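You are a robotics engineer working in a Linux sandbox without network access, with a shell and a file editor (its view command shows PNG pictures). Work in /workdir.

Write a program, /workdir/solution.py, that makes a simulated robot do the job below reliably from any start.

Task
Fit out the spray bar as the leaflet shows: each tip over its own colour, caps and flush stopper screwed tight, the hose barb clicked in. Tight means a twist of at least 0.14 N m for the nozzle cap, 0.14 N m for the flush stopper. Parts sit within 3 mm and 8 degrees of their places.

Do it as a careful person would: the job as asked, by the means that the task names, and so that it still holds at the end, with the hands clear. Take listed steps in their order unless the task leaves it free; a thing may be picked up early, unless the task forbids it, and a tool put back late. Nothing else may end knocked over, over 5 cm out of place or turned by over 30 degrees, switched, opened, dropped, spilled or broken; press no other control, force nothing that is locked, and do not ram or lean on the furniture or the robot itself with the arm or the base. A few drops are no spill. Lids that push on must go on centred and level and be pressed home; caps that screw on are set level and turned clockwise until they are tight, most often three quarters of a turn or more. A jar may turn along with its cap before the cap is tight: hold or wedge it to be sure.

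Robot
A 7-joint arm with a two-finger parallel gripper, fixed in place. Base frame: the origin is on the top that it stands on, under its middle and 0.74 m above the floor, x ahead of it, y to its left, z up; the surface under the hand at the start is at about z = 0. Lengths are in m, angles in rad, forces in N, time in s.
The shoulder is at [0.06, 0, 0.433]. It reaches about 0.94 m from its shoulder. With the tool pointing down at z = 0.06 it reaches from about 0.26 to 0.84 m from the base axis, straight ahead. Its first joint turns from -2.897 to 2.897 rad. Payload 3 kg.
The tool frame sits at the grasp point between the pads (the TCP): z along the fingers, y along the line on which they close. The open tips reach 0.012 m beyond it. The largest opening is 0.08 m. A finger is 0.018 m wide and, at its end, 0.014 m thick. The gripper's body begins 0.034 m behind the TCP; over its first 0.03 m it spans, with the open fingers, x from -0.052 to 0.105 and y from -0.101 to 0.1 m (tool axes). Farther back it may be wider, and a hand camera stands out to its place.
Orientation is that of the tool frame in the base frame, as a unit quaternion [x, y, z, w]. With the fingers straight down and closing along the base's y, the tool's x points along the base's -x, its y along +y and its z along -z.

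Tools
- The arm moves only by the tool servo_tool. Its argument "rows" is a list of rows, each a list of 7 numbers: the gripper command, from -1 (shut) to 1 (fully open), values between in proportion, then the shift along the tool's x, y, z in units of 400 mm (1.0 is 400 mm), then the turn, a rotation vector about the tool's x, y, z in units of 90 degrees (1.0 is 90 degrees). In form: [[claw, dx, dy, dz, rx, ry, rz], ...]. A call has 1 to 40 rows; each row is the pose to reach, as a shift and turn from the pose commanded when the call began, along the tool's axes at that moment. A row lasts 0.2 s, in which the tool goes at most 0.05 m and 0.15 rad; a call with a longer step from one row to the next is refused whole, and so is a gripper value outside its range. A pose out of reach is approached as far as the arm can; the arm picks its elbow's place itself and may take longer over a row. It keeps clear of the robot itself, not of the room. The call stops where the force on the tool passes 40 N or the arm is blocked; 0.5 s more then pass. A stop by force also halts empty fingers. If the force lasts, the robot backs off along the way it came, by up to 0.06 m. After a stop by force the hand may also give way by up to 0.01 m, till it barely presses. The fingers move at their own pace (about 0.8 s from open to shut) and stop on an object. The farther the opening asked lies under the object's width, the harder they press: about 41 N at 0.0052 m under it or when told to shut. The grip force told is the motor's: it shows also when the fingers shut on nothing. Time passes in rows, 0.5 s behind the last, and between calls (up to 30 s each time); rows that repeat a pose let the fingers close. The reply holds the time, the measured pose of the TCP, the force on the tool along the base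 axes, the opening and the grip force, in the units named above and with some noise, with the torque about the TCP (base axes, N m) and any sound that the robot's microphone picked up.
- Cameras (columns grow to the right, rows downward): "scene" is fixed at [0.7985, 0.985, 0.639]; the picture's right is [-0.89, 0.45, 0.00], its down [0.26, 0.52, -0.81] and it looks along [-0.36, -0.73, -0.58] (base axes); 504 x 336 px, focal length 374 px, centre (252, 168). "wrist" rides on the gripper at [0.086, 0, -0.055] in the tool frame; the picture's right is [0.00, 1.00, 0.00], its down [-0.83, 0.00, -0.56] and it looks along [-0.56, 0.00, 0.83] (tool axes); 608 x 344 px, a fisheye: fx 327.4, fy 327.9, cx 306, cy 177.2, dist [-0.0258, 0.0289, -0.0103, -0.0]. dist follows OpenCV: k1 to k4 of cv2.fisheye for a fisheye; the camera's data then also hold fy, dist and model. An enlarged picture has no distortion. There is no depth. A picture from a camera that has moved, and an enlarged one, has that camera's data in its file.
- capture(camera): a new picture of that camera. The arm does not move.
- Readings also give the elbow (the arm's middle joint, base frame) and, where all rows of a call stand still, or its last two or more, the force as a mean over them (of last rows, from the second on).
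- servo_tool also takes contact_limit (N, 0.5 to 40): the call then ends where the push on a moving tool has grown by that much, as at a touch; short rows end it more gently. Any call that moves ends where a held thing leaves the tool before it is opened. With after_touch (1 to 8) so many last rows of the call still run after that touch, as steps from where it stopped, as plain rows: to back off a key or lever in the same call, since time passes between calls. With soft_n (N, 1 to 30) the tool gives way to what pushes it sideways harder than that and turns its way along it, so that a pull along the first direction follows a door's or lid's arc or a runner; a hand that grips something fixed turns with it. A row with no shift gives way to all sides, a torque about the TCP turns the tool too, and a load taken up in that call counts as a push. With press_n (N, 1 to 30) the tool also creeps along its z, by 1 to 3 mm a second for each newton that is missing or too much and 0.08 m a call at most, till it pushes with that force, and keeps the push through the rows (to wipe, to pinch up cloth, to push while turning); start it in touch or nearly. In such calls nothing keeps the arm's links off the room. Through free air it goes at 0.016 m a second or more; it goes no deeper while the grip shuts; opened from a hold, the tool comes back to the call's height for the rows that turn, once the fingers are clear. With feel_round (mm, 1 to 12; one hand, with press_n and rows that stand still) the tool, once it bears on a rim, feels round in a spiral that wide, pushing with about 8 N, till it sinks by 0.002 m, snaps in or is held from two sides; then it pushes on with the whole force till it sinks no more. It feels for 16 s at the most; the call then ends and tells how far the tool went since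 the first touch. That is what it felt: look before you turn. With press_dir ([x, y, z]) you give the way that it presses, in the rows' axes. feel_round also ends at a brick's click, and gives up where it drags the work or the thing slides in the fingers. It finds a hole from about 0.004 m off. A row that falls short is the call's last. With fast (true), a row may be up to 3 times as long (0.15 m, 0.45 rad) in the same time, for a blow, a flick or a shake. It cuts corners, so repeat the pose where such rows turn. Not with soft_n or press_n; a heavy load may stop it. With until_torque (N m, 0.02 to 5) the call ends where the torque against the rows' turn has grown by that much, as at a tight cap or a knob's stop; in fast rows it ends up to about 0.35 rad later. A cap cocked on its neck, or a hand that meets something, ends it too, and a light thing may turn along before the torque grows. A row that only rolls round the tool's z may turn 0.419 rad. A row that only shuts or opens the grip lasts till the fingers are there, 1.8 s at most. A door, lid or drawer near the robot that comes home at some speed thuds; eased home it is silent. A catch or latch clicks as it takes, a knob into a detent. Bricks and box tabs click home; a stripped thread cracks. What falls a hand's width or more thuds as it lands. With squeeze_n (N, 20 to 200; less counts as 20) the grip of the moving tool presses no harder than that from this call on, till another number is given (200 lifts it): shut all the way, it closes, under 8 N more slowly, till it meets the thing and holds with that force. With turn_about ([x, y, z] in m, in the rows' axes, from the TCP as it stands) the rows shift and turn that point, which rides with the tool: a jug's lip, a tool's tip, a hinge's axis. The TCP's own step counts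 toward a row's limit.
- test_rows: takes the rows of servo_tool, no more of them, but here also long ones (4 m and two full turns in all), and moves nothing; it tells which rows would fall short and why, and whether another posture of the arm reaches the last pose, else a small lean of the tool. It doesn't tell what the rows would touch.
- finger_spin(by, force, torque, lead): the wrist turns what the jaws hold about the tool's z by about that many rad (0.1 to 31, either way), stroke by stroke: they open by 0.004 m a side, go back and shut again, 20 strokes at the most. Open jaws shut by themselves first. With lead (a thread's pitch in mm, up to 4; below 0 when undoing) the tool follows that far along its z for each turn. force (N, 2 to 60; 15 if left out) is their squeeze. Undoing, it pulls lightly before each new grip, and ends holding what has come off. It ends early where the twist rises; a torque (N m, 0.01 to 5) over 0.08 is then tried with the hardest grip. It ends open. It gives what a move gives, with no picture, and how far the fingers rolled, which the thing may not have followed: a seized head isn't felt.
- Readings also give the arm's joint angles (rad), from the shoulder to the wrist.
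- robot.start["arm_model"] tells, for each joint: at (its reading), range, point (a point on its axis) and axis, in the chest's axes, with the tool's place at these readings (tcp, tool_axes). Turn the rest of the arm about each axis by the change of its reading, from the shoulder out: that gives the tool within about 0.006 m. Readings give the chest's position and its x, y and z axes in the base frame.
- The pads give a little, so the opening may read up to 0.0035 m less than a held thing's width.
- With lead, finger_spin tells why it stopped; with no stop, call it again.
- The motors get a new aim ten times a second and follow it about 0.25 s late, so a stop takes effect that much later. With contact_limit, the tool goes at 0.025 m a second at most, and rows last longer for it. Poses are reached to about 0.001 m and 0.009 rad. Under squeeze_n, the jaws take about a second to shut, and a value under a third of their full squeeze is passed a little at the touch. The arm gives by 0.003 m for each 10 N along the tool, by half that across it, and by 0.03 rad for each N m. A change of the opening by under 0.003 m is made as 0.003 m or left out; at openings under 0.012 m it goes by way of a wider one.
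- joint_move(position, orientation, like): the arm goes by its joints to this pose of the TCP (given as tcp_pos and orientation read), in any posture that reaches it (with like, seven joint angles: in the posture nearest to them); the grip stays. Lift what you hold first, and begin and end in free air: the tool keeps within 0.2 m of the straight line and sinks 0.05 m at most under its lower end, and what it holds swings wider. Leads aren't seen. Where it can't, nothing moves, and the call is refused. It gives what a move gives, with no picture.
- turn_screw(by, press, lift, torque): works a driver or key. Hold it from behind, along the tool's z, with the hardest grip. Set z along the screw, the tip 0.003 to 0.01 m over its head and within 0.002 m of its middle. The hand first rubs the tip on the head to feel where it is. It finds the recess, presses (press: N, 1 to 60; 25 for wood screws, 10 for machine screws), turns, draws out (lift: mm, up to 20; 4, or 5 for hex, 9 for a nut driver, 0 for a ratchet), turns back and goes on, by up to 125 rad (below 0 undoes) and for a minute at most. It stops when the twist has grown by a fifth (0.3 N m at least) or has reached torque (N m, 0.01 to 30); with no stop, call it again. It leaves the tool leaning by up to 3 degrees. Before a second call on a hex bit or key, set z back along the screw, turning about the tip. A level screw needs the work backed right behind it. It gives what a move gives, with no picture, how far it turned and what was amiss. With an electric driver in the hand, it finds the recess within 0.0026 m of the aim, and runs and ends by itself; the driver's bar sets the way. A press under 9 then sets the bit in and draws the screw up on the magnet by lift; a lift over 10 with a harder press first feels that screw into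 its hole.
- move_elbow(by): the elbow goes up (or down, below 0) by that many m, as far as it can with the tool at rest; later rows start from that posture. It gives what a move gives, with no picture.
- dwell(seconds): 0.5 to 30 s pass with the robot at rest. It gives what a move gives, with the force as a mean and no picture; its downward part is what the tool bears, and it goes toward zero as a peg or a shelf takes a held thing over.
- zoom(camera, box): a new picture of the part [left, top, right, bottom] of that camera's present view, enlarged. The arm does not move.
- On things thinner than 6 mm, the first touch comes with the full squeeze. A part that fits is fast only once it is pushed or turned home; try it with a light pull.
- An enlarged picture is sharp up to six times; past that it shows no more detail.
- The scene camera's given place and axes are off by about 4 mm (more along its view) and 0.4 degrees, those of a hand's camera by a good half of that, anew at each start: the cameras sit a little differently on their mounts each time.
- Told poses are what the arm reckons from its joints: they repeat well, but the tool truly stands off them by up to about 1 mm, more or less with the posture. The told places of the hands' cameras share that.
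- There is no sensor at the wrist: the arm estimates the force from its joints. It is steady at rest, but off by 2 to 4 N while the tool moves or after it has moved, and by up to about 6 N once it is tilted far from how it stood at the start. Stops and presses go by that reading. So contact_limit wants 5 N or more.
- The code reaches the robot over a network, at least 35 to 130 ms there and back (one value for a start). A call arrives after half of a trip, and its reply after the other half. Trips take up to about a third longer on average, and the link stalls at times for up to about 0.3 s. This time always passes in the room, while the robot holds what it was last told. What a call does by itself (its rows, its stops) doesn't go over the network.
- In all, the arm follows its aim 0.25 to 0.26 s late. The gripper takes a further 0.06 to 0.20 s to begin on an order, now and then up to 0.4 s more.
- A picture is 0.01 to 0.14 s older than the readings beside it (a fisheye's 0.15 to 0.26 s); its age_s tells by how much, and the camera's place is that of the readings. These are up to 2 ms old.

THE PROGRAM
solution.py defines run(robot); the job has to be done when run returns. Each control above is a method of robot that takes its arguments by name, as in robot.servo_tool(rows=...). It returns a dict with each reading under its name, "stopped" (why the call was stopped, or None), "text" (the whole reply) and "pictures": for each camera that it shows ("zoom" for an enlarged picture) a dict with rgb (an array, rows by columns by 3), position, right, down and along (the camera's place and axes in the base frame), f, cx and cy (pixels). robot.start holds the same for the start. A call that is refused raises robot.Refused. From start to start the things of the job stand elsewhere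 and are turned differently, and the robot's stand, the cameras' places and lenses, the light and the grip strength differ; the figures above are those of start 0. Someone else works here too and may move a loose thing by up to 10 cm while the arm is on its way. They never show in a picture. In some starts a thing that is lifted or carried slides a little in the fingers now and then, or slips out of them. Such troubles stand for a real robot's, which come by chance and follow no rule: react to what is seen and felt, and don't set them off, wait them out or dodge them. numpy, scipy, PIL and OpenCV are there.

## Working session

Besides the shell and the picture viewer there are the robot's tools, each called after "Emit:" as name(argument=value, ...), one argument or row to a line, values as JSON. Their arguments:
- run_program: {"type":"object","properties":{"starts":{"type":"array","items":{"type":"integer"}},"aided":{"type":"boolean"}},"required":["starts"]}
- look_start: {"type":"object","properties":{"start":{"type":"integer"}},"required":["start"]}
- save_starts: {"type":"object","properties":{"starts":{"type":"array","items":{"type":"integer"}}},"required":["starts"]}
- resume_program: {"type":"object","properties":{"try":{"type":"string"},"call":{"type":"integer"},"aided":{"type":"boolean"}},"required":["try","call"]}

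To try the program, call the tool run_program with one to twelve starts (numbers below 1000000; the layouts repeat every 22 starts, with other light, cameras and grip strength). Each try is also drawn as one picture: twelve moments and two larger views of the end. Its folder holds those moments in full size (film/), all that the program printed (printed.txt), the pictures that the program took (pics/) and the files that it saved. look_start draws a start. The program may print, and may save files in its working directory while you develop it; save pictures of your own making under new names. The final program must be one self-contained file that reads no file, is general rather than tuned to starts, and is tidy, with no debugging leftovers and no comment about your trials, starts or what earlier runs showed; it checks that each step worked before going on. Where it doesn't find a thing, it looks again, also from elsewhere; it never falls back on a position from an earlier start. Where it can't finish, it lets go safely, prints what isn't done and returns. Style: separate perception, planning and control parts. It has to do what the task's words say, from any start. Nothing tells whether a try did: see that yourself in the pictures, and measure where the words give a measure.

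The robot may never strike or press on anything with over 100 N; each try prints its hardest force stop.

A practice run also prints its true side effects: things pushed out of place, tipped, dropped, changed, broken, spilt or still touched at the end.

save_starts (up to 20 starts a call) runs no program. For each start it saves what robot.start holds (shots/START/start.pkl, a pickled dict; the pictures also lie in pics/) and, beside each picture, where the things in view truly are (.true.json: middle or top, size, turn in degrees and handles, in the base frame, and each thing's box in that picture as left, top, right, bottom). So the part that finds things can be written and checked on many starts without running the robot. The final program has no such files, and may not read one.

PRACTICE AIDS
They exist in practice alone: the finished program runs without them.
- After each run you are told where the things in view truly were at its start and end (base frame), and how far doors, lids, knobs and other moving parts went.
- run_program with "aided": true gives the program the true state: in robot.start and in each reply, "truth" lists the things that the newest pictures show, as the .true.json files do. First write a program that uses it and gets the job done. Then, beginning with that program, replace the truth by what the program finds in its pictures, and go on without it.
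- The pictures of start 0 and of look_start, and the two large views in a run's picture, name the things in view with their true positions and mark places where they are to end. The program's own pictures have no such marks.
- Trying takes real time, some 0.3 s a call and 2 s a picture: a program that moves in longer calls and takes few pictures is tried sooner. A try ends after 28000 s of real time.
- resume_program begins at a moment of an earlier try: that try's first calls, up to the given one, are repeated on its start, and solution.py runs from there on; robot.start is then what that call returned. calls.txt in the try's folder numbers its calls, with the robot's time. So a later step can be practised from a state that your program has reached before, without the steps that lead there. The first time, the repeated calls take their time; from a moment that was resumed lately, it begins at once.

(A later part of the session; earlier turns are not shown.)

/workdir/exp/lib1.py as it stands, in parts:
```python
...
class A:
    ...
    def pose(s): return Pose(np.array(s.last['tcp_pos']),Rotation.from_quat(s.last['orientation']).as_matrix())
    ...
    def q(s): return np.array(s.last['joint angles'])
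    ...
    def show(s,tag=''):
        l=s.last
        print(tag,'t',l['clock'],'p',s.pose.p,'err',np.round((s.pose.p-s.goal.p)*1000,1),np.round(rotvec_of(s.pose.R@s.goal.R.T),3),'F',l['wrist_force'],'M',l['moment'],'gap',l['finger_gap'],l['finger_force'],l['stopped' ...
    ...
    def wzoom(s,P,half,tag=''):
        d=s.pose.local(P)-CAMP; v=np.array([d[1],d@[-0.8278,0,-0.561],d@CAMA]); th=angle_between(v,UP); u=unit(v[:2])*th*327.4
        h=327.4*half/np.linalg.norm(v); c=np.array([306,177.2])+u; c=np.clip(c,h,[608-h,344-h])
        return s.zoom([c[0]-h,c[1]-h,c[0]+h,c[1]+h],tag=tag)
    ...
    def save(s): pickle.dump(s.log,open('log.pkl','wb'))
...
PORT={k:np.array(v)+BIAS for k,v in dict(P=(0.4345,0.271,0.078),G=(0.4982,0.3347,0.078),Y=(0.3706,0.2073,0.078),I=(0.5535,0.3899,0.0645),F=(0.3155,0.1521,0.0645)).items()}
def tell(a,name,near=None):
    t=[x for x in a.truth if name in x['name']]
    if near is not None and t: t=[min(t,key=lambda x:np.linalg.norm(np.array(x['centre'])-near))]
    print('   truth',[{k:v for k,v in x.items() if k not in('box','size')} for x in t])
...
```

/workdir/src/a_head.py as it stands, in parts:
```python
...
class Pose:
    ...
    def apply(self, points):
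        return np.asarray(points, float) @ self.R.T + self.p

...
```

View /tmp/m.png

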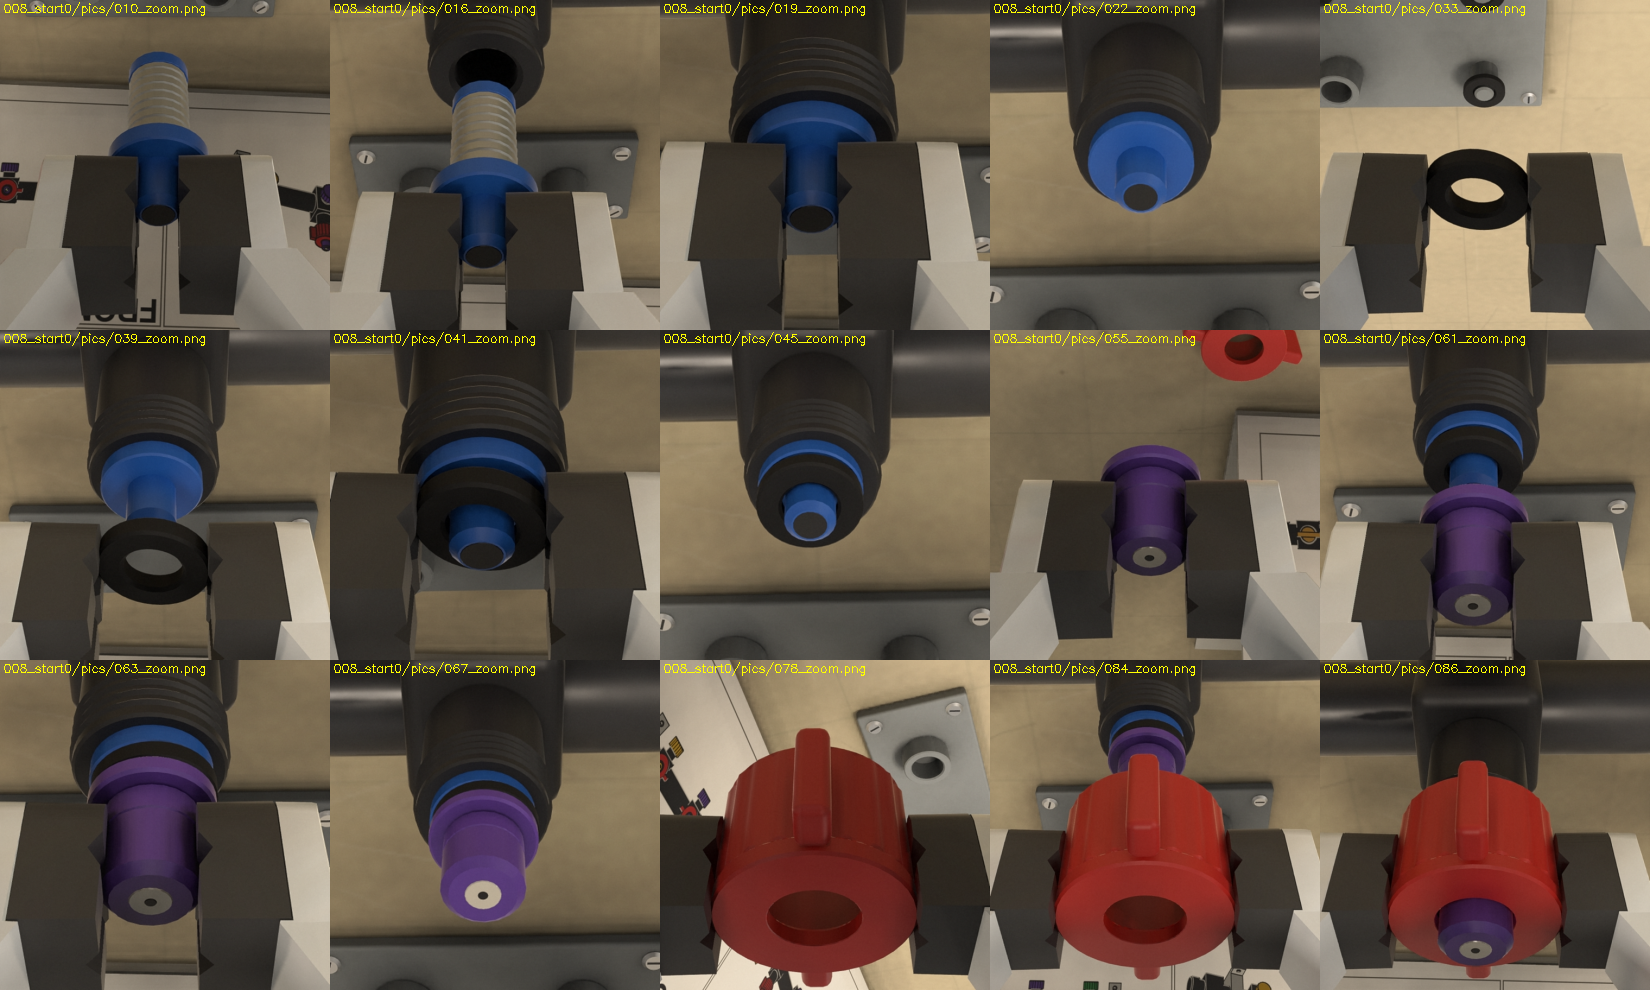

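```bash
cd /workdir && ls -la . src exp tools runs && cat src/a_head.py src/kin.py
```

```text
.:
total 56
drwxr-xr-x  9 agent agent  4096 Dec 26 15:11 .
drwxr-xr-x 22 root  root   4096 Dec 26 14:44 ..
drwxr-xr-x  2 agent agent  4096 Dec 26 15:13 exp
drwxr-xr-x  2 agent agent  4096 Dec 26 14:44 pics
drwxr-xr-x  8 agent agent  4096 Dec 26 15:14 runs
drwxr-xr-x 24 agent agent  4096 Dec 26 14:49 shots
-rw-r--r--  1 agent agent 13224 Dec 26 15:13 solution.py
drwxr-xr-x  2 agent agent  4096 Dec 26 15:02 src
drwxr-xr-x  3 agent agent  4096 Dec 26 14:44 start0
drwxr-xr-x  2 agent agent  4096 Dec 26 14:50 tools

exp:
total 40
drwxr-xr-x 2 agent agent 4096 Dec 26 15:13 .
drwxr-xr-x 9 agent agent 4096 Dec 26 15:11 ..
-rw-r--r-- 1 agent agent  864 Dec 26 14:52 e1.py
-rw-r--r-- 1 agent agent 1670 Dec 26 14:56 e2.py
-rw-r--r-- 1 agent agent 1574 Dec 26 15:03 e3.py
-rw-r--r-- 1 agent agent 1579 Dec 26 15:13 e4.py
-rw-r--r-- 1 agent agent 3162 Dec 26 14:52 lib0.py
-rw-r--r-- 1 agent agent 5713 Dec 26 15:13 lib1.py
-rw-r--r-- 1 agent agent  795 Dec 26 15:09 view0.py

runs:
total 32
drwxr-xr-x 8 agent agent 4096 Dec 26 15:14 .
drwxr-xr-x 9 agent agent 4096 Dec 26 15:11 ..
drwxr-xr-x 3 agent agent 4096 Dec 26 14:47 002_start1
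drwxr-xr-x 4 agent agent 4096 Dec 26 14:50 004_start0
drwxr-xr-x 4 agent agent 4096 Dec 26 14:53 005_start0
drwxr-xr-x 4 agent agent 4096 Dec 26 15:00 006_start0
drwxr-xr-x 4 agent agent 4096 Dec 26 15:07 007_start0
drwxr-xr-x 4 agent agent 4096 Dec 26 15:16 008_start0

src:
total 16
drwxr-xr-x 2 agent agent 4096 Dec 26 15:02 .
drwxr-xr-x 9 agent agent 4096 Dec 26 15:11 ..
-rw-r--r-- 1 agent agent 2525 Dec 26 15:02 a_head.py
-rw-r--r-- 1 agent agent 3407 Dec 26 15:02 kin.py

tools:
total 12
drwxr-xr-x 2 agent agent 4096 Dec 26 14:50 .
drwxr-xr-x 9 agent agent 4096 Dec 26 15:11 ..
-rw-r--r-- 1 agent agent  817 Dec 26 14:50 mont.py
"""Fit out the spray bar: strainers, seals, tips, caps, hose barb, flush stopper.

The file has four parts: shapes (what the parts and the hand look like), perception
(finding things in pictures), planning (postures, grasps and free paths) and control
(moving the arm and doing the steps of the leaflet).
"""
import time
from dataclasses import dataclass, field

import cv2
import numpy as np
from scipy import ndimage
from scipy.optimize import least_squares
from scipy.spatial import cKDTree
from scipy.spatial.transform import Rotation

MM = 0.001
UP = np.array([0.0, 0.0, 1.0])


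def unit(v):
    v = np.asarray(v, float)
    return v / np.maximum(np.linalg.norm(v, axis=-1, keepdims=True), 1e-12)


def turn(rotvec):
    return Rotation.from_rotvec(rotvec).as_matrix()


def rotvec_of(matrix):
    return Rotation.from_matrix(matrix).as_rotvec()


def wrap(angle):
    return (angle + np.pi) % (2 * np.pi) - np.pi


def heading(v):
    return float(np.arctan2(v[1], v[0]))


def flat(angle):
    return np.array([np.cos(angle), np.sin(angle), 0.0])


def angle_between(a, b):
    return float(np.arccos(np.clip(unit(a) @ unit(b), -1, 1)))


@dataclass(frozen=True, eq=False)
class Pose:
    """A rigid frame: place p and axes R (as columns)."""
    p: np.ndarray
    R: np.ndarray

    def __matmul__(self, other):
        return Pose(self.p + self.R @ other.p, self.R @ other.R)

    def inverse(self):
        return Pose(-self.R.T @ self.p, self.R.T)

    def apply(self, points):
        return np.asarray(points, float) @ self.R.T + self.p

    def local(self, points):
        return (np.asarray(points, float) - self.p) @ self.R

    def shifted(self, shift):
        return Pose(self.p + np.asarray(shift, float), self.R)

    def turned(self, rotvec, about=None):
        about = self.p if about is None else about
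        spin = turn(rotvec)
        return Pose(about + spin @ (self.p - about), spin @ self.R)

    def towards(self, other, share):
        spin = turn(share * rotvec_of(other.R @ self.R.T))
        return Pose(self.p + share * (other.p - self.p), spin @ self.R)

    def gap_to(self, other):
        return (float(np.linalg.norm(other.p - self.p)),
                float(np.linalg.norm(rotvec_of(other.R @ self.R.T))))

    @property
    def axis(self):
        return self.R[:, 2]


def tool_axes(yaw, pitch=0.0):
    """Fingers down. yaw leads from the camera to the fingers; pitch > 0 lowers the camera."""
    return turn(yaw * UP) @ turn([0.0, -pitch, 0.0]) @ np.diag([-1.0, 1.0, -1.0])


class Kinematics:
    """Forward and inverse kinematics, for many postures at once."""

    def __init__(self, start):
        model = start["arm_model"]
        chest = Pose(np.array(start["chest position"]), np.array(start["chest axes"]).T)
        self.at = np.array(model["at"])
        self.low, self.high = np.array(model["range"]).T
        self.points = chest.apply(model["point"])
        self.axes = unit(np.array(model["axis"]) @ chest.R.T)
        self.tool = Pose(chest.apply(model["tcp"]), Rotation.from_quat(start["orientation"]).as_matrix())
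        self.skew = np.array([np.cross(np.eye(3), a) for a in self.axes])

    def forward(self, q):
        """Tool places, tool axes, and a point on and the way of each joint's axis."""
        q = np.atleast_2d(q) - self.at
        n = len(q)
        R, t = np.tile(np.eye(3), (n, 1, 1)), np.zeros((n, 3))
        points, axes = np.empty((n, 7, 3)), np.empty((n, 7, 3))
        for j, K in enumerate(self.skew):
            points[:, j], axes[:, j] = R @ self.points[j] + t, R @ self.axes[j]
            a = q[:, j, None, None]
            R = R @ (np.eye(3) + np.sin(a) * K + (1 - np.cos(a)) * (K @ K))
            t = points[:, j] - R @ self.points[j]
        return R @ self.tool.p + t, R @ self.tool.R, points, axes

    def inverse(self, poses, seed=None, margin=0.06):
        """Postures for the poses, with the elbow high or near the seed, and which of them hold."""
        p, R = np.array([x.p for x in poses]), np.array([x.R for x in poses])
        low, high = self.low + margin, self.high - margin
        q = self._upright(p, R) if seed is None else np.array(np.broadcast_to(seed, (len(p), 7)))
        q = np.clip(q, low, high)
        rest = q.copy()
        for step in range(60):
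            tp, tR, points, axes = self.forward(q)
            error = np.hstack([p - tp, 0.3 * rotvec_of(R @ tR.transpose(0, 2, 1))])
            size = np.linalg.norm(error, axis=1)
            if step == 59 or (step > 8 and size.max() < 1e-4):
                break
            J = np.concatenate([np.cross(axes, tp[:, None] - points), 0.3 * axes], 2).transpose(0, 2, 1)
            error *= np.minimum(1, 0.1 / np.maximum(size, 1e-9))[:, None]
            pull = np.zeros_like(q)
            if step < 40:
                pull[:, 2] = 0.3 * (rest[:, 2] - q[:, 2])
                pull += 0.5 * (np.clip(q, low + 0.15, high - 0.15) - q)
            free = np.ones_like(q)
            for _ in range(2):
                Jf = J * free[:, None]
                gain = Jf.transpose(0, 2, 1) @ np.linalg.inv(Jf @ Jf.transpose(0, 2, 1) + 1e-4 * np.eye(6))
                move = pull * free + (gain @ (error[..., None] - Jf @ pull[..., None]))[..., 0]
                free = free * ~(((q <= low) & (move < 0)) | ((q >= high) & (move > 0)))
            q = np.clip(q + np.clip(move, -0.4, 0.4), low, high)
        return q, size < 5e-4

    def _upright(self, p, R):
        wrist = p - 0.207 * R[:, :, 2] - self.points[0]
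        swing = np.arctan2(wrist[:, 1], wrist[:, 0])
        out = np.clip((np.hypot(wrist[:, 0], wrist[:, 1]) - 0.25) / 0.5, 0, 1)
        yaw = np.arctan2(-R[:, 1, 0], -R[:, 0, 0])
        middle = (self.low[6] + self.high[6]) / 2
        zero = np.zeros(len(p))
        return np.stack([swing, 1.3 * out - 0.2, zero, 2.85 - 1.9 * out, zero, 0.4 + 0.6 * out,
                         middle + wrap(swing - yaw - middle)], 1)
```

```bash
cd /workdir && cat exp/lib1.py && cat exp/e4.py && cat exp/view0.py && cat tools/mont.py
```

```text
import pickle
np.set_printoptions(precision=4, suppress=True, linewidth=160)
CAMP=np.array([0.086,0,-0.055]); CAMA=np.array([-0.561,0,0.8278])
def extra(l):
    keys=('clock','tcp_pos','orientation','wrist_force','moment','finger_gap','finger_force','joint angles','elbow','chest position','chest axes','joints allow','truth')
    return [x for x in l['text'].split('\n') if not x.startswith(keys)]
class A:
    def __init__(s,robot):
        s.r=robot; s.last=robot.start; s.log=[]; s.K=Kinematics(pickle.loads(START0)); s.truth=robot.start.get('truth')
        s.grip=1.0 if robot.start['finger_gap']>0.075 else (-1.0 if robot.start['finger_force']>5 else robot.start['finger_gap']/0.04-1)
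        s.goal=s.pose
    @property
    def pose(s): return Pose(np.array(s.last['tcp_pos']),Rotation.from_quat(s.last['orientation']).as_matrix())
    @property
    def q(s): return np.array(s.last['joint angles'])
    def row(s,T):
        d=s.pose.inverse()@T
        return [float(s.grip)]+list(d.p/0.4)+list(rotvec_of(d.R)/(np.pi/2))
    def go(s,T,step=0.045,astep=0.14,hold=0,**kw):
        d,a=s.pose.gap_to(T); n=max(1,int(np.ceil(d/step)),int(np.ceil(a/astep)))
        P=[s.pose.towards(T,k/n) for k in range(1,n+1)]+[T]*hold
        return s.path(P,**kw)
    def path(s,P,**kw):
        s.goal=P[-1]
        for i in range(0,len(P),40):
            t=time.time(); s.last=s.r.servo_tool(rows=[s.row(T) for T in P[i:i+40]],**kw); s.dt=time.time()-t
            if s.last['stopped']: break
        return s.last
    def jaws(s,gap,**kw):
        s.grip=max(-1,min(1,gap/0.04-1)); s.last=s.r.servo_tool(rows=[[s.grip,0,0,0,0,0,0]],**kw)
    def jm(s,T,seed=None):
        q,ok=s.K.inverse([T],seed)
        if not ok[0]: print('no ik'); return False
        s.goal=T; t=time.time(); c=s.last['clock']; q0=s.q
        try: s.last=s.r.joint_move(position=list(T.p),orientation=list(Rotation.from_matrix(T.R).as_quat()),like=list(q[0]))
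        except s.r.Refused as e: print('refused',e); return False
        s.info=('dq',round(np.abs(q[0]-q0).max(),2),'qerr',round(np.abs(s.q-q[0]).max(),3),'T',round(s.last['clock']-c,1),'real',round(time.time()-t,1))
        return True
    def show(s,tag=''):
        l=s.last
        print(tag,'t',l['clock'],'p',s.pose.p,'err',np.round((s.pose.p-s.goal.p)*1000,1),np.round(rotvec_of(s.pose.R@s.goal.R.T),3),'F',l['wrist_force'],'M',l['moment'],'gap',l['finger_gap'],l['finger_force'],l['stopped'] or '',extra(l) or '')
    def lookpose(s,target,yaw,dist,pitch=0.0):
        R=tool_axes(yaw,pitch); return Pose(np.array(target)-R@(CAMP+CAMA*dist),R)
    def zoom(s,box,cam='wrist',tag=''):
        time.sleep(0.3)
        r=s.r.zoom(camera=cam,box=[float(b) for b in box]); s.log.append(dict(pic=dict(r['pictures']['zoom']),tag=tag,arm=dict(s.last),truth=r.get('truth')))
        if r.get('truth'): s.truth=r['truth']
        return r['pictures']['zoom']
    def wzoom(s,P,half,tag=''):
        d=s.pose.local(P)-CAMP; v=np.array([d[1],d@[-0.8278,0,-0.561],d@CAMA]); th=angle_between(v,UP); u=unit(v[:2])*th*327.4
        h=327.4*half/np.linalg.norm(v); c=np.array([306,177.2])+u; c=np.clip(c,h,[608-h,344-h])
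        return s.zoom([c[0]-h,c[1]-h,c[0]+h,c[1]+h],tag=tag)
    def szoom(s,p,half,tag=''):
        c=pickle.loads(START0)['scene'] if 'scene' not in s.r.start['pictures'] else s.r.start['pictures']['scene']
        d=np.array(p)-c['position']; z=d@c['along']
        u=c['cx']+c['f']*(d@c['right'])/z; v=c['cy']+c['f']*(d@c['down'])/z; h=half*c['f']/z
        return s.zoom([max(0,u-1.5*h),max(0,v-h),min(504,u+1.5*h),min(336,v+h)],'scene',tag)
    def save(s): pickle.dump(s.log,open('log.pkl','wb'))
START0=pickle.dumps({'arm_model': {'at': [0.59114, -0.49567, 0.05184, 2.7365, 0.03159, 0.90111, 0.6175], 'range': [[-2.86234, 2.86234], [-1.72788, 1.72788], [-2.86234, 2.86234], [0.10472, 3.03687], [-2.86234, 2.86234], [-0.57596, 3.12414], [-3.64774, 2.07694]], 'point': [[0.06, 0.0, 0.0], [0.06, 0.0, 0.0], [-0.0648, -0.0838, 0.278], [-0.007, -0.0398, 0.3172], [0.2787, 0.1661, 0.1432], [0.2787, 0.1661, 0.1432], [0.3504, 0.217, 0.0362]], 'axis': [[0.0, 0.0, 1.0], [-0.5573, 0.8303, 0.0], [-0.395, -0.2651, 0.8796], [-0.5944, 0.8038, -0.0246], [0.6391, 0.4535, -0.6212], [-0.5786, 0.8156, 0.0002], [-0.0006, -0.0002, -1.0]], 'slides': [False, False, False, False, False, False, False], 'tcp': [0.3503, 0.2169, -0.0638], 'tool_axes': [[-1.0, 0.0005, 0.0006], [0.0005, 1.0, -0.0002], [-0.0006, -0.0002, -1.0]]}, 'chest position': [-0.0002, 0.0002, 0.4331], 'chest axes': [[1.0, -0.0002, 0.0], [0.0002, 1.0, 0.0], [0.0, 0.0, 1.0]], 'orientation': [0.0, 1.0, 0.0, 0.0], 'scene': {'position': [0.7985, 0.985, 0.639], 'right': [-0.894, 0.4481, 0.0], 'down': [0.26, 0.5186, -0.8145], 'along': [-0.365, -0.7282, -0.5801], 'f': 374.3, 'cx': 252.0, 'cy': 168.0, 'age_s': 0.087}})
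BIAS=np.array([0.0005,0.0007,-0.0003])
PORT={k:np.array(v)+BIAS for k,v in dict(P=(0.4345,0.271,0.078),G=(0.4982,0.3347,0.078),Y=(0.3706,0.2073,0.078),I=(0.5535,0.3899,0.0645),F=(0.3155,0.1521,0.0645)).items()}
def tell(a,name,near=None):
    t=[x for x in a.truth if name in x['name']]
    if near is not None and t: t=[min(t,key=lambda x:np.linalg.norm(np.array(x['centre'])-near))]
    print('   truth',[{k:v for k,v in x.items() if k not in('box','size')} for x in t])
def exact(a,T):
    a.go(T)
    for _ in range(2):
        if a.pose.gap_to(T)[0]>0.0003: a.go(T)
def pick(a,T,opening,shut=0.0,tag='',**kw):
    a.jaws(opening); a.jm(T.shifted([0,0,0.11])); exact(a,T.shifted([0,0,0.012])); a.go(T,contact_limit=6); a.show('down')
    a.jaws(shut,**kw); a.show('shut'); a.go(T.shifted([0,0,0.12])); a.show('lift'); a.wzoom(T.shifted([0,0,0.12]).apply([0,0,0.018]),0.026,tag+' held')
def put(a,T,depth,name,opening):
    a.jm(T.shifted([0,0,0.05])); exact(a,T.shifted([0,0,depth+0.004])); a.wzoom(a.pose.apply([0,0,0.025]),0.026,name+' hover'); a.show('hover')
    a.go(T.shifted([0,0,-0.003]),step=0.004,contact_limit=6); a.show('in'); a.wzoom(a.pose.apply([0,0,0.015]),0.02,name+' in'); tell(a,name,PORT['P'])
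    a.jaws(opening); a.show('open'); a.go(a.pose.shifted([0,0,0.05])); a.wzoom(PORT['P'],0.026,name+' done'); tell(a,name,PORT['P'])
def run(robot):
    a=A(robot); R=tool_axes(-0.8); P=PORT['P']; R2=tool_axes(0.78)
    pick(a,Pose(np.array([0.48,0.233,0.0265+0.012])+BIAS,tool_axes(-0.78)),0.02,tag='strainer'); tell(a,'strainer',a.pose.p)
    put(a,Pose(P+[0,0,0.0265-0.0232+0.012],R),0.0232,'strainer',0.02)
    pick(a,Pose(np.array([0.6116,0.4773,0.014+0.012])+BIAS,tool_axes(0.78)),0.028,0.0,tag='seal',squeeze_n=20); tell(a,'seal',a.pose.p)
    put(a,Pose(P+[0,0,0.0028-0.001+0.012],R),0.007,'seal',0.026)
    pick(a,Pose(np.array([0.368,0.100,0.005+0.012])+BIAS,tool_axes(-0.78)),0.024,0.0,tag='tip',squeeze_n=200); tell(a,'purple',a.pose.p)
    put(a,Pose(P+[0,0,0.0054+0.005+0.012],R),0.005,'purple',0.024)
    pick(a,Pose(np.array([0.427,0.087,0.005+0.012])+BIAS,tool_axes(np.radians(28))),0.042,tag='cap'); tell(a,'cap',a.pose.p)
    T=Pose(P+[0,0,0.005+0.012],R)
    a.jm(T.shifted([0,0,0.05])); exact(a,T.shifted([0,0,0.024])); a.wzoom(a.pose.apply([0,0,0.02]),0.03,'cap hover')
    a.go(T.shifted([0,0,-0.015]),step=0.004,contact_limit=6); a.show('cap on'); a.wzoom(a.pose.apply([0,0,0.015]),0.03,'cap on'); tell(a,'cap',P)
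    a.save()
class View0:
    def __init__(s,l,dx=np.zeros(6)):
        c=l['pic']; s.rgb=c['rgb']; s.f=c['f']; s.c=np.array([c['cx'],c['cy']])
        R=Rotation.from_matrix(np.array([c['right'],c['down'],c['along']]).T).as_matrix()
        s.told=Pose(np.array(c['position']),R); s.set(dx)
        s.tool=Pose(np.array(l['arm']['tcp_pos']),Rotation.from_quat(l['arm']['orientation']).as_matrix())
    def set(s,dx): s.cam=s.told@Pose(np.array(dx[:3]),turn(dx[3:]))
    def project(s,P):
        d=s.cam.local(P); return d[...,:2]/d[...,2:]*s.f+s.c
    def ray(s,uv): return s.cam.R@np.append((np.array(uv)-s.c)/s.f,1)
    def onz(s,uv,z):
        d=s.ray(uv); return s.cam.p+d*(z-s.cam.p[2])/d[2]
def circ(c,r,n=90):
    a=np.arange(n)*2*np.pi/n; return np.array(c)+r*np.stack([np.cos(a),np.sin(a),0*a],1)
import sys, cv2, numpy as np
def mont(files, out, cols=3, w=None, label=True):
    ims=[cv2.imread(f) if isinstance(f,str) else f for f in files]
    if w: ims=[cv2.resize(i,(w,int(i.shape[0]*w/i.shape[1])),interpolation=cv2.INTER_AREA if w<i.shape[1] else cv2.INTER_CUBIC) for i in ims]
    H=max(i.shape[0] for i in ims); W=max(i.shape[1] for i in ims)
    rows=(len(ims)+cols-1)//cols
    M=np.zeros((rows*H,cols*W,3),np.uint8)
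    for k,i in enumerate(ims):
        r,c=divmod(k,cols)
        M[r*H:r*H+i.shape[0],c*W:c*W+i.shape[1]]=i
        if label and isinstance(files[k],str):
            cv2.putText(M,files[k][-28:],(c*W+3,r*H+12),0,0.4,(0,255,255),1)
    cv2.imwrite(out,M)
if __name__=="__main__":
    out=sys.argv[1]; cols=int(sys.argv[2]); w=int(sys.argv[3]) or None
    mont(sys.argv[4:],out,cols,w)
```

View /workdir/start0/pics/000_scene.png

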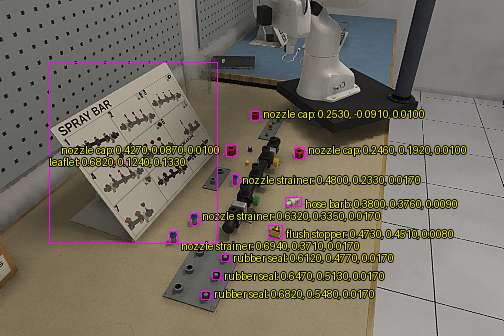

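View /workdir/start0/pics/000_wrist.png

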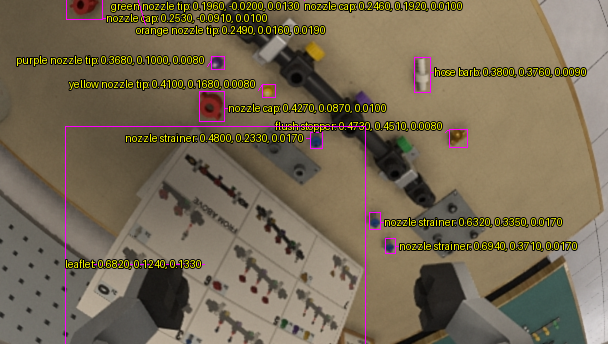

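```bash
cd /workdir && tail -15 runs/008_start0/calls.txt | cut -c1-200; tail -30 runs/008_start0/printed.txt | cut -c1-400; python3 - <<'E'
import json
t=json.load(open('shots/0/pics/000_scene.true.json'))
for x in t if isinstance(t,list) else t.items(): print(x)
E
ls shots/0 shots/0/pics
```

```text
59 61.4 s joint_move
60 62.6 s servo_tool
61 63.5 s servo_tool
62 64.3 s servo_tool
63 65.3 s servo_tool
64 67.0 s servo_tool
65 68.2 s servo_tool
66 68.6 s zoom
67 71.6 s joint_move
68 72.4 s servo_tool
69 73.2 s servo_tool
70 74.0 s servo_tool
71 74.4 s zoom
72 76.9 s servo_tool
73 77.3 s zoom
   truth [{'name': 'nozzle strainer', 'centre': [0.481, 0.235, 0.136], 'yaw': 108.0, 'tilt': 1, 'foot_top_z': [0.12, 0.153]}]
hover t 13.4 p [0.4348 0.2717 0.1207] err [-0.2  0.   0.5] [ 0.001 -0.003 -0.001] F [0.8, -0.4, 0.4] M [0.1, 0.17, -0.14] gap 0.0065 40.9  
in t 16.2 p [0.4351 0.2715 0.0919] err [ 0.1 -0.2  1.9] [ 0.001 -0.003 -0.001] F [-0.1, -0.2, 1.5] M [-0.03, -0.07, -0.19] gap 0.0065 40.8 stopped in row 8: the force on the tool changed by as much as was asked; the commanded pose now lies on the row's line, as far along as the tool got ["stopped in row 8: the force on the tool changed by as much as was asked; the commanded pose now lies on the ro
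   truth [{'name': 'nozzle strainer', 'centre': [0.435, 0.272, 0.071], 'yaw': 107.0, 'tilt': 0, 'foot_top_z': [0.054, 0.087]}]
open t 17.6 p [0.4351 0.2715 0.0919] err [ 0.1 -0.2  1.9] [ 0.002 -0.001  0.001] F [-0.2, -0.2, 0.8] M [-0.03, -0.05, -0.18] gap 0.0196 0.1  ['mean force: [-0.17, -0.21, 0.9]']
   truth [{'name': 'nozzle strainer', 'centre': [0.435, 0.272, 0.071], 'yaw': 107.0, 'tilt': 0, 'foot_top_z': [0.054, 0.087]}]
down t 26.7 p [0.6123 0.4777 0.0264] err [ 0.2 -0.3  0.7] [ 0.003 -0.001 -0.005] F [0.7, 0.1, 1.1] M [0.1, 0.14, -0.14] gap 0.0276 0.1  
shut t 28.1 p [0.6124 0.4776 0.0263] err [ 0.3 -0.4  0.6] [-0.003  0.003 -0.005] F [0.8, -0.4, 0.9] M [0.1, 0.11, -0.11] gap 0.016 20.3  ['mean force: [0.77, -0.21, 1.0]']
lift t 29.3 p [0.6113 0.4778 0.1456] err [-0.8 -0.2 -0.1] [ 0.002 -0.004 -0.005] F [0.5, -0.1, 0.0] M [-0.01, 0.01, -0.22] gap 0.016 20.2  
   truth [{'name': 'rubber seal', 'centre': [0.611, 0.478, 0.137], 'yaw': -136.0, 'tilt': 6, 'foot_top_z': [0.134, 0.139]}]
hover t 35.0 p [0.4355 0.2718 0.102 ] err [ 0.5  0.1 -0.5] [-0.002  0.001  0.001] F [-0.2, 0.7, -0.1] M [-0.1, -0.1, -0.1] gap 0.016 19.9  
in t 37.0 p [0.4347 0.2718 0.0913] err [-0.3  0.1  2.8] [ 0.007 -0.003  0.001] F [0.1, -0.8, 0.9] M [0.04, -0.03, -0.1] gap 0.016 19.6 stopped in row 4: the force on the tool changed by as much as was asked; the commanded pose now lies on the row's line, as far along as the tool got ["stopped in row 4: the force on the tool changed by as much as was asked; the commanded pose now lies on the row's 
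   truth [{'name': 'rubber seal', 'centre': [0.434, 0.273, 0.082], 'yaw': 134.0, 'tilt': 6, 'foot_top_z': [0.08, 0.085]}]
open t 38.4 p [0.4347 0.2718 0.0912] err [-0.3  0.1  2.7] [ 0.007 -0.003  0.001] F [0.0, -0.6, -0.1] M [0.05, -0.07, -0.1] gap 0.026 0.1  ['mean force: [0.1, -0.56, 0.1]']
   truth [{'name': 'rubber seal', 'centre': [0.435, 0.272, 0.081], 'yaw': 128.0, 'tilt': 0, 'foot_top_z': [0.079, 0.082]}]
down t 46.5 p [0.3688 0.101  0.017 ] err [0.3 0.3 0.3] [-0.002  0.001 -0.004] F [0.7, 0.0, 0.6] M [-0.1, -0.1, 0.02] gap 0.023 0.0  
shut t 47.5 p [0.3688 0.1009 0.0171] err [0.3 0.2 0.4] [ 0.007 -0.005 -0.004] F [0.6, 1.2, 0.2] M [-0.21, -0.12, -0.01] gap 0.0112 40.9  ['mean force: [0.53, 1.0, 0.47]']
lift t 48.7 p [0.3688 0.1016 0.1359] err [ 0.3  0.9 -0.8] [-0.     0.    -0.004] F [0.6, -0.4, -0.4] M [0.01, 0.02, -0.12] gap 0.011 41.1  
   truth [{'name': 'purple nozzle tip', 'centre': [0.368, 0.102, 0.127], 'yaw': -150.0, 'tilt': 0, 'foot_top_z': [0.119, 0.134]}]
hover t 53.0 p [0.4357 0.2716 0.1085] err [ 0.7 -0.1 -0.6] [-0.003 -0.003 -0.001] F [-1.1, 0.8, 1.1] M [-0.14, -0.27, -0.08] gap 0.011 41.2  
in t 54.6 p [0.4351 0.2723 0.0984] err [0.1 0.6 1.3] [ 0.003  0.003 -0.001] F [0.8, -0.4, 3.4] M [-0.09, -0.18, -0.03] gap 0.011 41.2  
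   truth [{'name': 'purple nozzle tip', 'centre': [0.435, 0.273, 0.089], 'yaw': -151.0, 'tilt': 0, 'foot_top_z': [0.082, 0.097]}]
open t 56.0 p [0.4343 0.2718 0.097 ] err [-0.7  0.1 -0.1] [ 0.003  0.003 -0.001] F [0.7, 0.0, -0.5] M [-0.12, -0.16, 0.02] gap 0.0241 0.0  ['mean force: [0.7, 0.26, 0.93]']
   truth [{'name': 'purple nozzle tip', 'centre': [0.434, 0.273, 0.09], 'yaw': -151.0, 'tilt': 0, 'foot_top_z': [0.082, 0.097]}]
down t 65.3 p [0.4272 0.0877 0.0171] err [-0.3  0.   0.4] [-0.002 -0.     0.   ] F [-0.7, 0.1, 1.1] M [0.01, -0.18, 0.04] gap 0.0422 0.1  
shut t 67.0 p [0.4267 0.0872 0.0172] err [-0.8 -0.5  0.5] [0.002 0.007 0.   ] F [0.2, -0.4, 1.0] M [0.0, -0.17, 0.0] gap 0.0293 41.2  ['mean force: [0.07, -0.29, 0.94]']
lift t 68.2 p [0.4269 0.0875 0.1368] err [-0.6 -0.2  0.1] [ 0.003 -0.005 -0.006] F [0.1, -0.4, 0.3] M [-0.06, -0.14, -0.04] gap 0.0293 40.9  
   truth [{'name': 'nozzle cap', 'centre': [0.426, 0.087, 0.13], 'yaw': 28.0, 'tilt': 1, 'foot_top_z': [0.119, 0.14]}]
cap on t 76.9 p [0.4356 0.271  0.0893] err [ 0.6 -0.7  9.6] [-0.     0.     0.005] F [0.8, 0.3, 1.9] M [0.24, -0.19, -0.02] gap 0.0293 40.6 stopped in row 9: the force on the tool changed by as much as was asked; the commanded pose now lies on the row's line, as far along as the tool got ["stopped in row 9: the force on the tool changed by as much as was asked; the commanded pose now lies on the r
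   truth [{'name': 'nozzle cap', 'centre': [0.435, 0.272, 0.082], 'yaw': -45.0, 'tilt': 0, 'foot_top_z': [0.072, 0.092]}]
('time_s', 0.0)
('things', [{'name': 'nozzle strainer', 'centre': [0.694, 0.371, 0.017], 'size': [0.017, 0.017, 0.033], 'yaw': -89.0, 'tilt': 0, 'foot_top_z': [0.0, 0.033], 'box': [169, 231, 177, 243]}, {'name': 'rubber seal', 'centre': [0.682, 0.548, 0.017], 'size': [0.017, 0.017, 0.003], 'yaw': -135.0, 'tilt': 0, 'foot_top_z': [0.015, 0.018], 'box': [201, 291, 210, 299]}, {'name': 'green nozzle tip', 'centre': [0.196, -0.02, 0.013], 'size': [0.017, 0.017, 0.015], 'yaw': 160.0, 'tilt': 0, 'foot_top_z': [0.005, 0.02]}, {'name': 'nozzle strainer', 'centre': [0.632, 0.335, 0.017], 'size': [0.017, 0.017, 0.033], 'yaw': 43.0, 'tilt': 0, 'foot_top_z': [0.0, 0.033], 'box': [190, 213, 198, 225]}, {'name': 'rubber seal', 'centre': [0.647, 0.513, 0.017], 'size': [0.017, 0.017, 0.003], 'yaw': -135.0, 'tilt': 0, 'foot_top_z': [0.015, 0.018], 'box': [212, 271, 220, 279]}, {'name': 'purple nozzle tip', 'centre': [0.368, 0.1, 0.008], 'size': [0.017, 0.017, 0.015], 'yaw': -150.0, 'tilt': 0, 'foot_top_z': [0.0, 0.015]}, {'name': 'nozzle strainer', 'centre': [0.48, 0.233, 0.017], 'size': [0.017, 0.017, 0.033], 'yaw': 107.0, 'tilt': 0, 'foot_top_z': [0.0, 0.033], 'box': [232, 174, 238, 185]}, {'name': 'rubber seal', 'centre': [0.612, 0.477, 0.017], 'size': [0.017, 0.017, 0.003], 'yaw': -135.0, 'tilt': 0, 'foot_top_z': [0.015, 0.018], 'box': [221, 254, 229, 261]}, {'name': 'yellow nozzle tip', 'centre': [0.41, 0.168, 0.008], 'size': [0.017, 0.017, 0.015], 'yaw': 42.0, 'tilt': 0, 'foot_top_z': [0.0, 0.015]}, {'name': 'nozzle cap', 'centre': [0.253, -0.091, 0.01], 'size': [0.044, 0.03, 0.02], 'yaw': 83.0, 'tilt': 0, 'foot_top_z': [0.0, 0.02], 'box': [251, 111, 259, 120]},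 {'name': 'nozzle cap', 'centre': [0.246, 0.192, 0.01], 'size': [0.044, 0.03, 0.02], 'yaw': -120.0, 'tilt': 0, 'foot_top_z': [0.0, 0.02], 'box': [294, 147, 304, 159]}, {'name': 'nozzle cap', 'centre': [0.427, 0.087, 0.01], 'size': [0.044, 0.03, 0.02], 'yaw': 28.0, 'tilt': 0, 'foot_top_z': [0.0, 0.02], 'box': [226, 145, 236, 156]}, {'name': 'hose barb', 'centre': [0.38, 0.376, 0.009], 'size': [0.018, 0.018, 0.046], 'yaw': -170.0, 'tilt': 90, 'foot_top_z': [0.0, 0.018], 'box': [285, 197, 301, 206]}, {'name': 'flush stopper', 'centre': [0.473, 0.451, 0.008], 'size': [0.03, 0.02, 0.028], 'yaw': 131.0, 'tilt': 114, 'foot_top_z': [-0.006, 0.023], 'box': [268, 225, 282, 239]}, {'name': 'orange nozzle tip', 'centre': [0.249, 0.016, 0.019], 'size': [0.017, 0.017, 0.015], 'yaw': -135.0, 'tilt': 0, 'foot_top_z': [0.011, 0.026]}, {'name': 'leaflet', 'centre': [0.682, 0.124, 0.133], 'size': [0.42, 0.193, 0.265], 'yaw': -138.0, 'tilt': 0, 'foot_top_z': [0.0, 0.265], 'box': [49, 62, 217, 243]}])
shots/0:
pics
start.pkl

shots/0/pics:
000_scene.json
000_scene.png
000_scene.true.json
000_wrist.json
000_wrist.png
000_wrist.true.json
```

```bash
cd /workdir && cat > exp/e5.py <<'E'
def run(robot):
    a=A(robot); P=PORT['P']
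    a.last=robot.dwell(seconds=0.5); a.grip=-1
    a.show('start'); print(a.q, [l for l in a.last['text'].split('\n') if 'allow' in l])
    tot=0
    for k in range(14):
        if a.q[6]>1.7: break
        rows=[[-1,0,0,0,0,0,0.2*(i+1)/(np.pi/2)] for i in range(2)]
        a.last=robot.servo_tool(rows=rows,press_n=6,until_torque=0.2); tot+=0.4
        a.show('turn %.1f q7 %.2f'%(tot,a.q[6]))
        if a.last['stopped']: break
    a.wzoom(a.pose.apply([0,0,0.015]),0.03,'cap on'); tell(a,'cap',P)
    a.last=robot.finger_spin(by=12,force=20,torque=0.2,lead=3)
    print(a.last['text'])
    a.wzoom(a.pose.apply([0,0,0.015]),0.03,'cap on'); tell(a,'cap',P)
    a.save()
E
cat src/a_head.py src/kin.py exp/lib1.py exp/e5.py > solution.py
```

```text
(no output)
```

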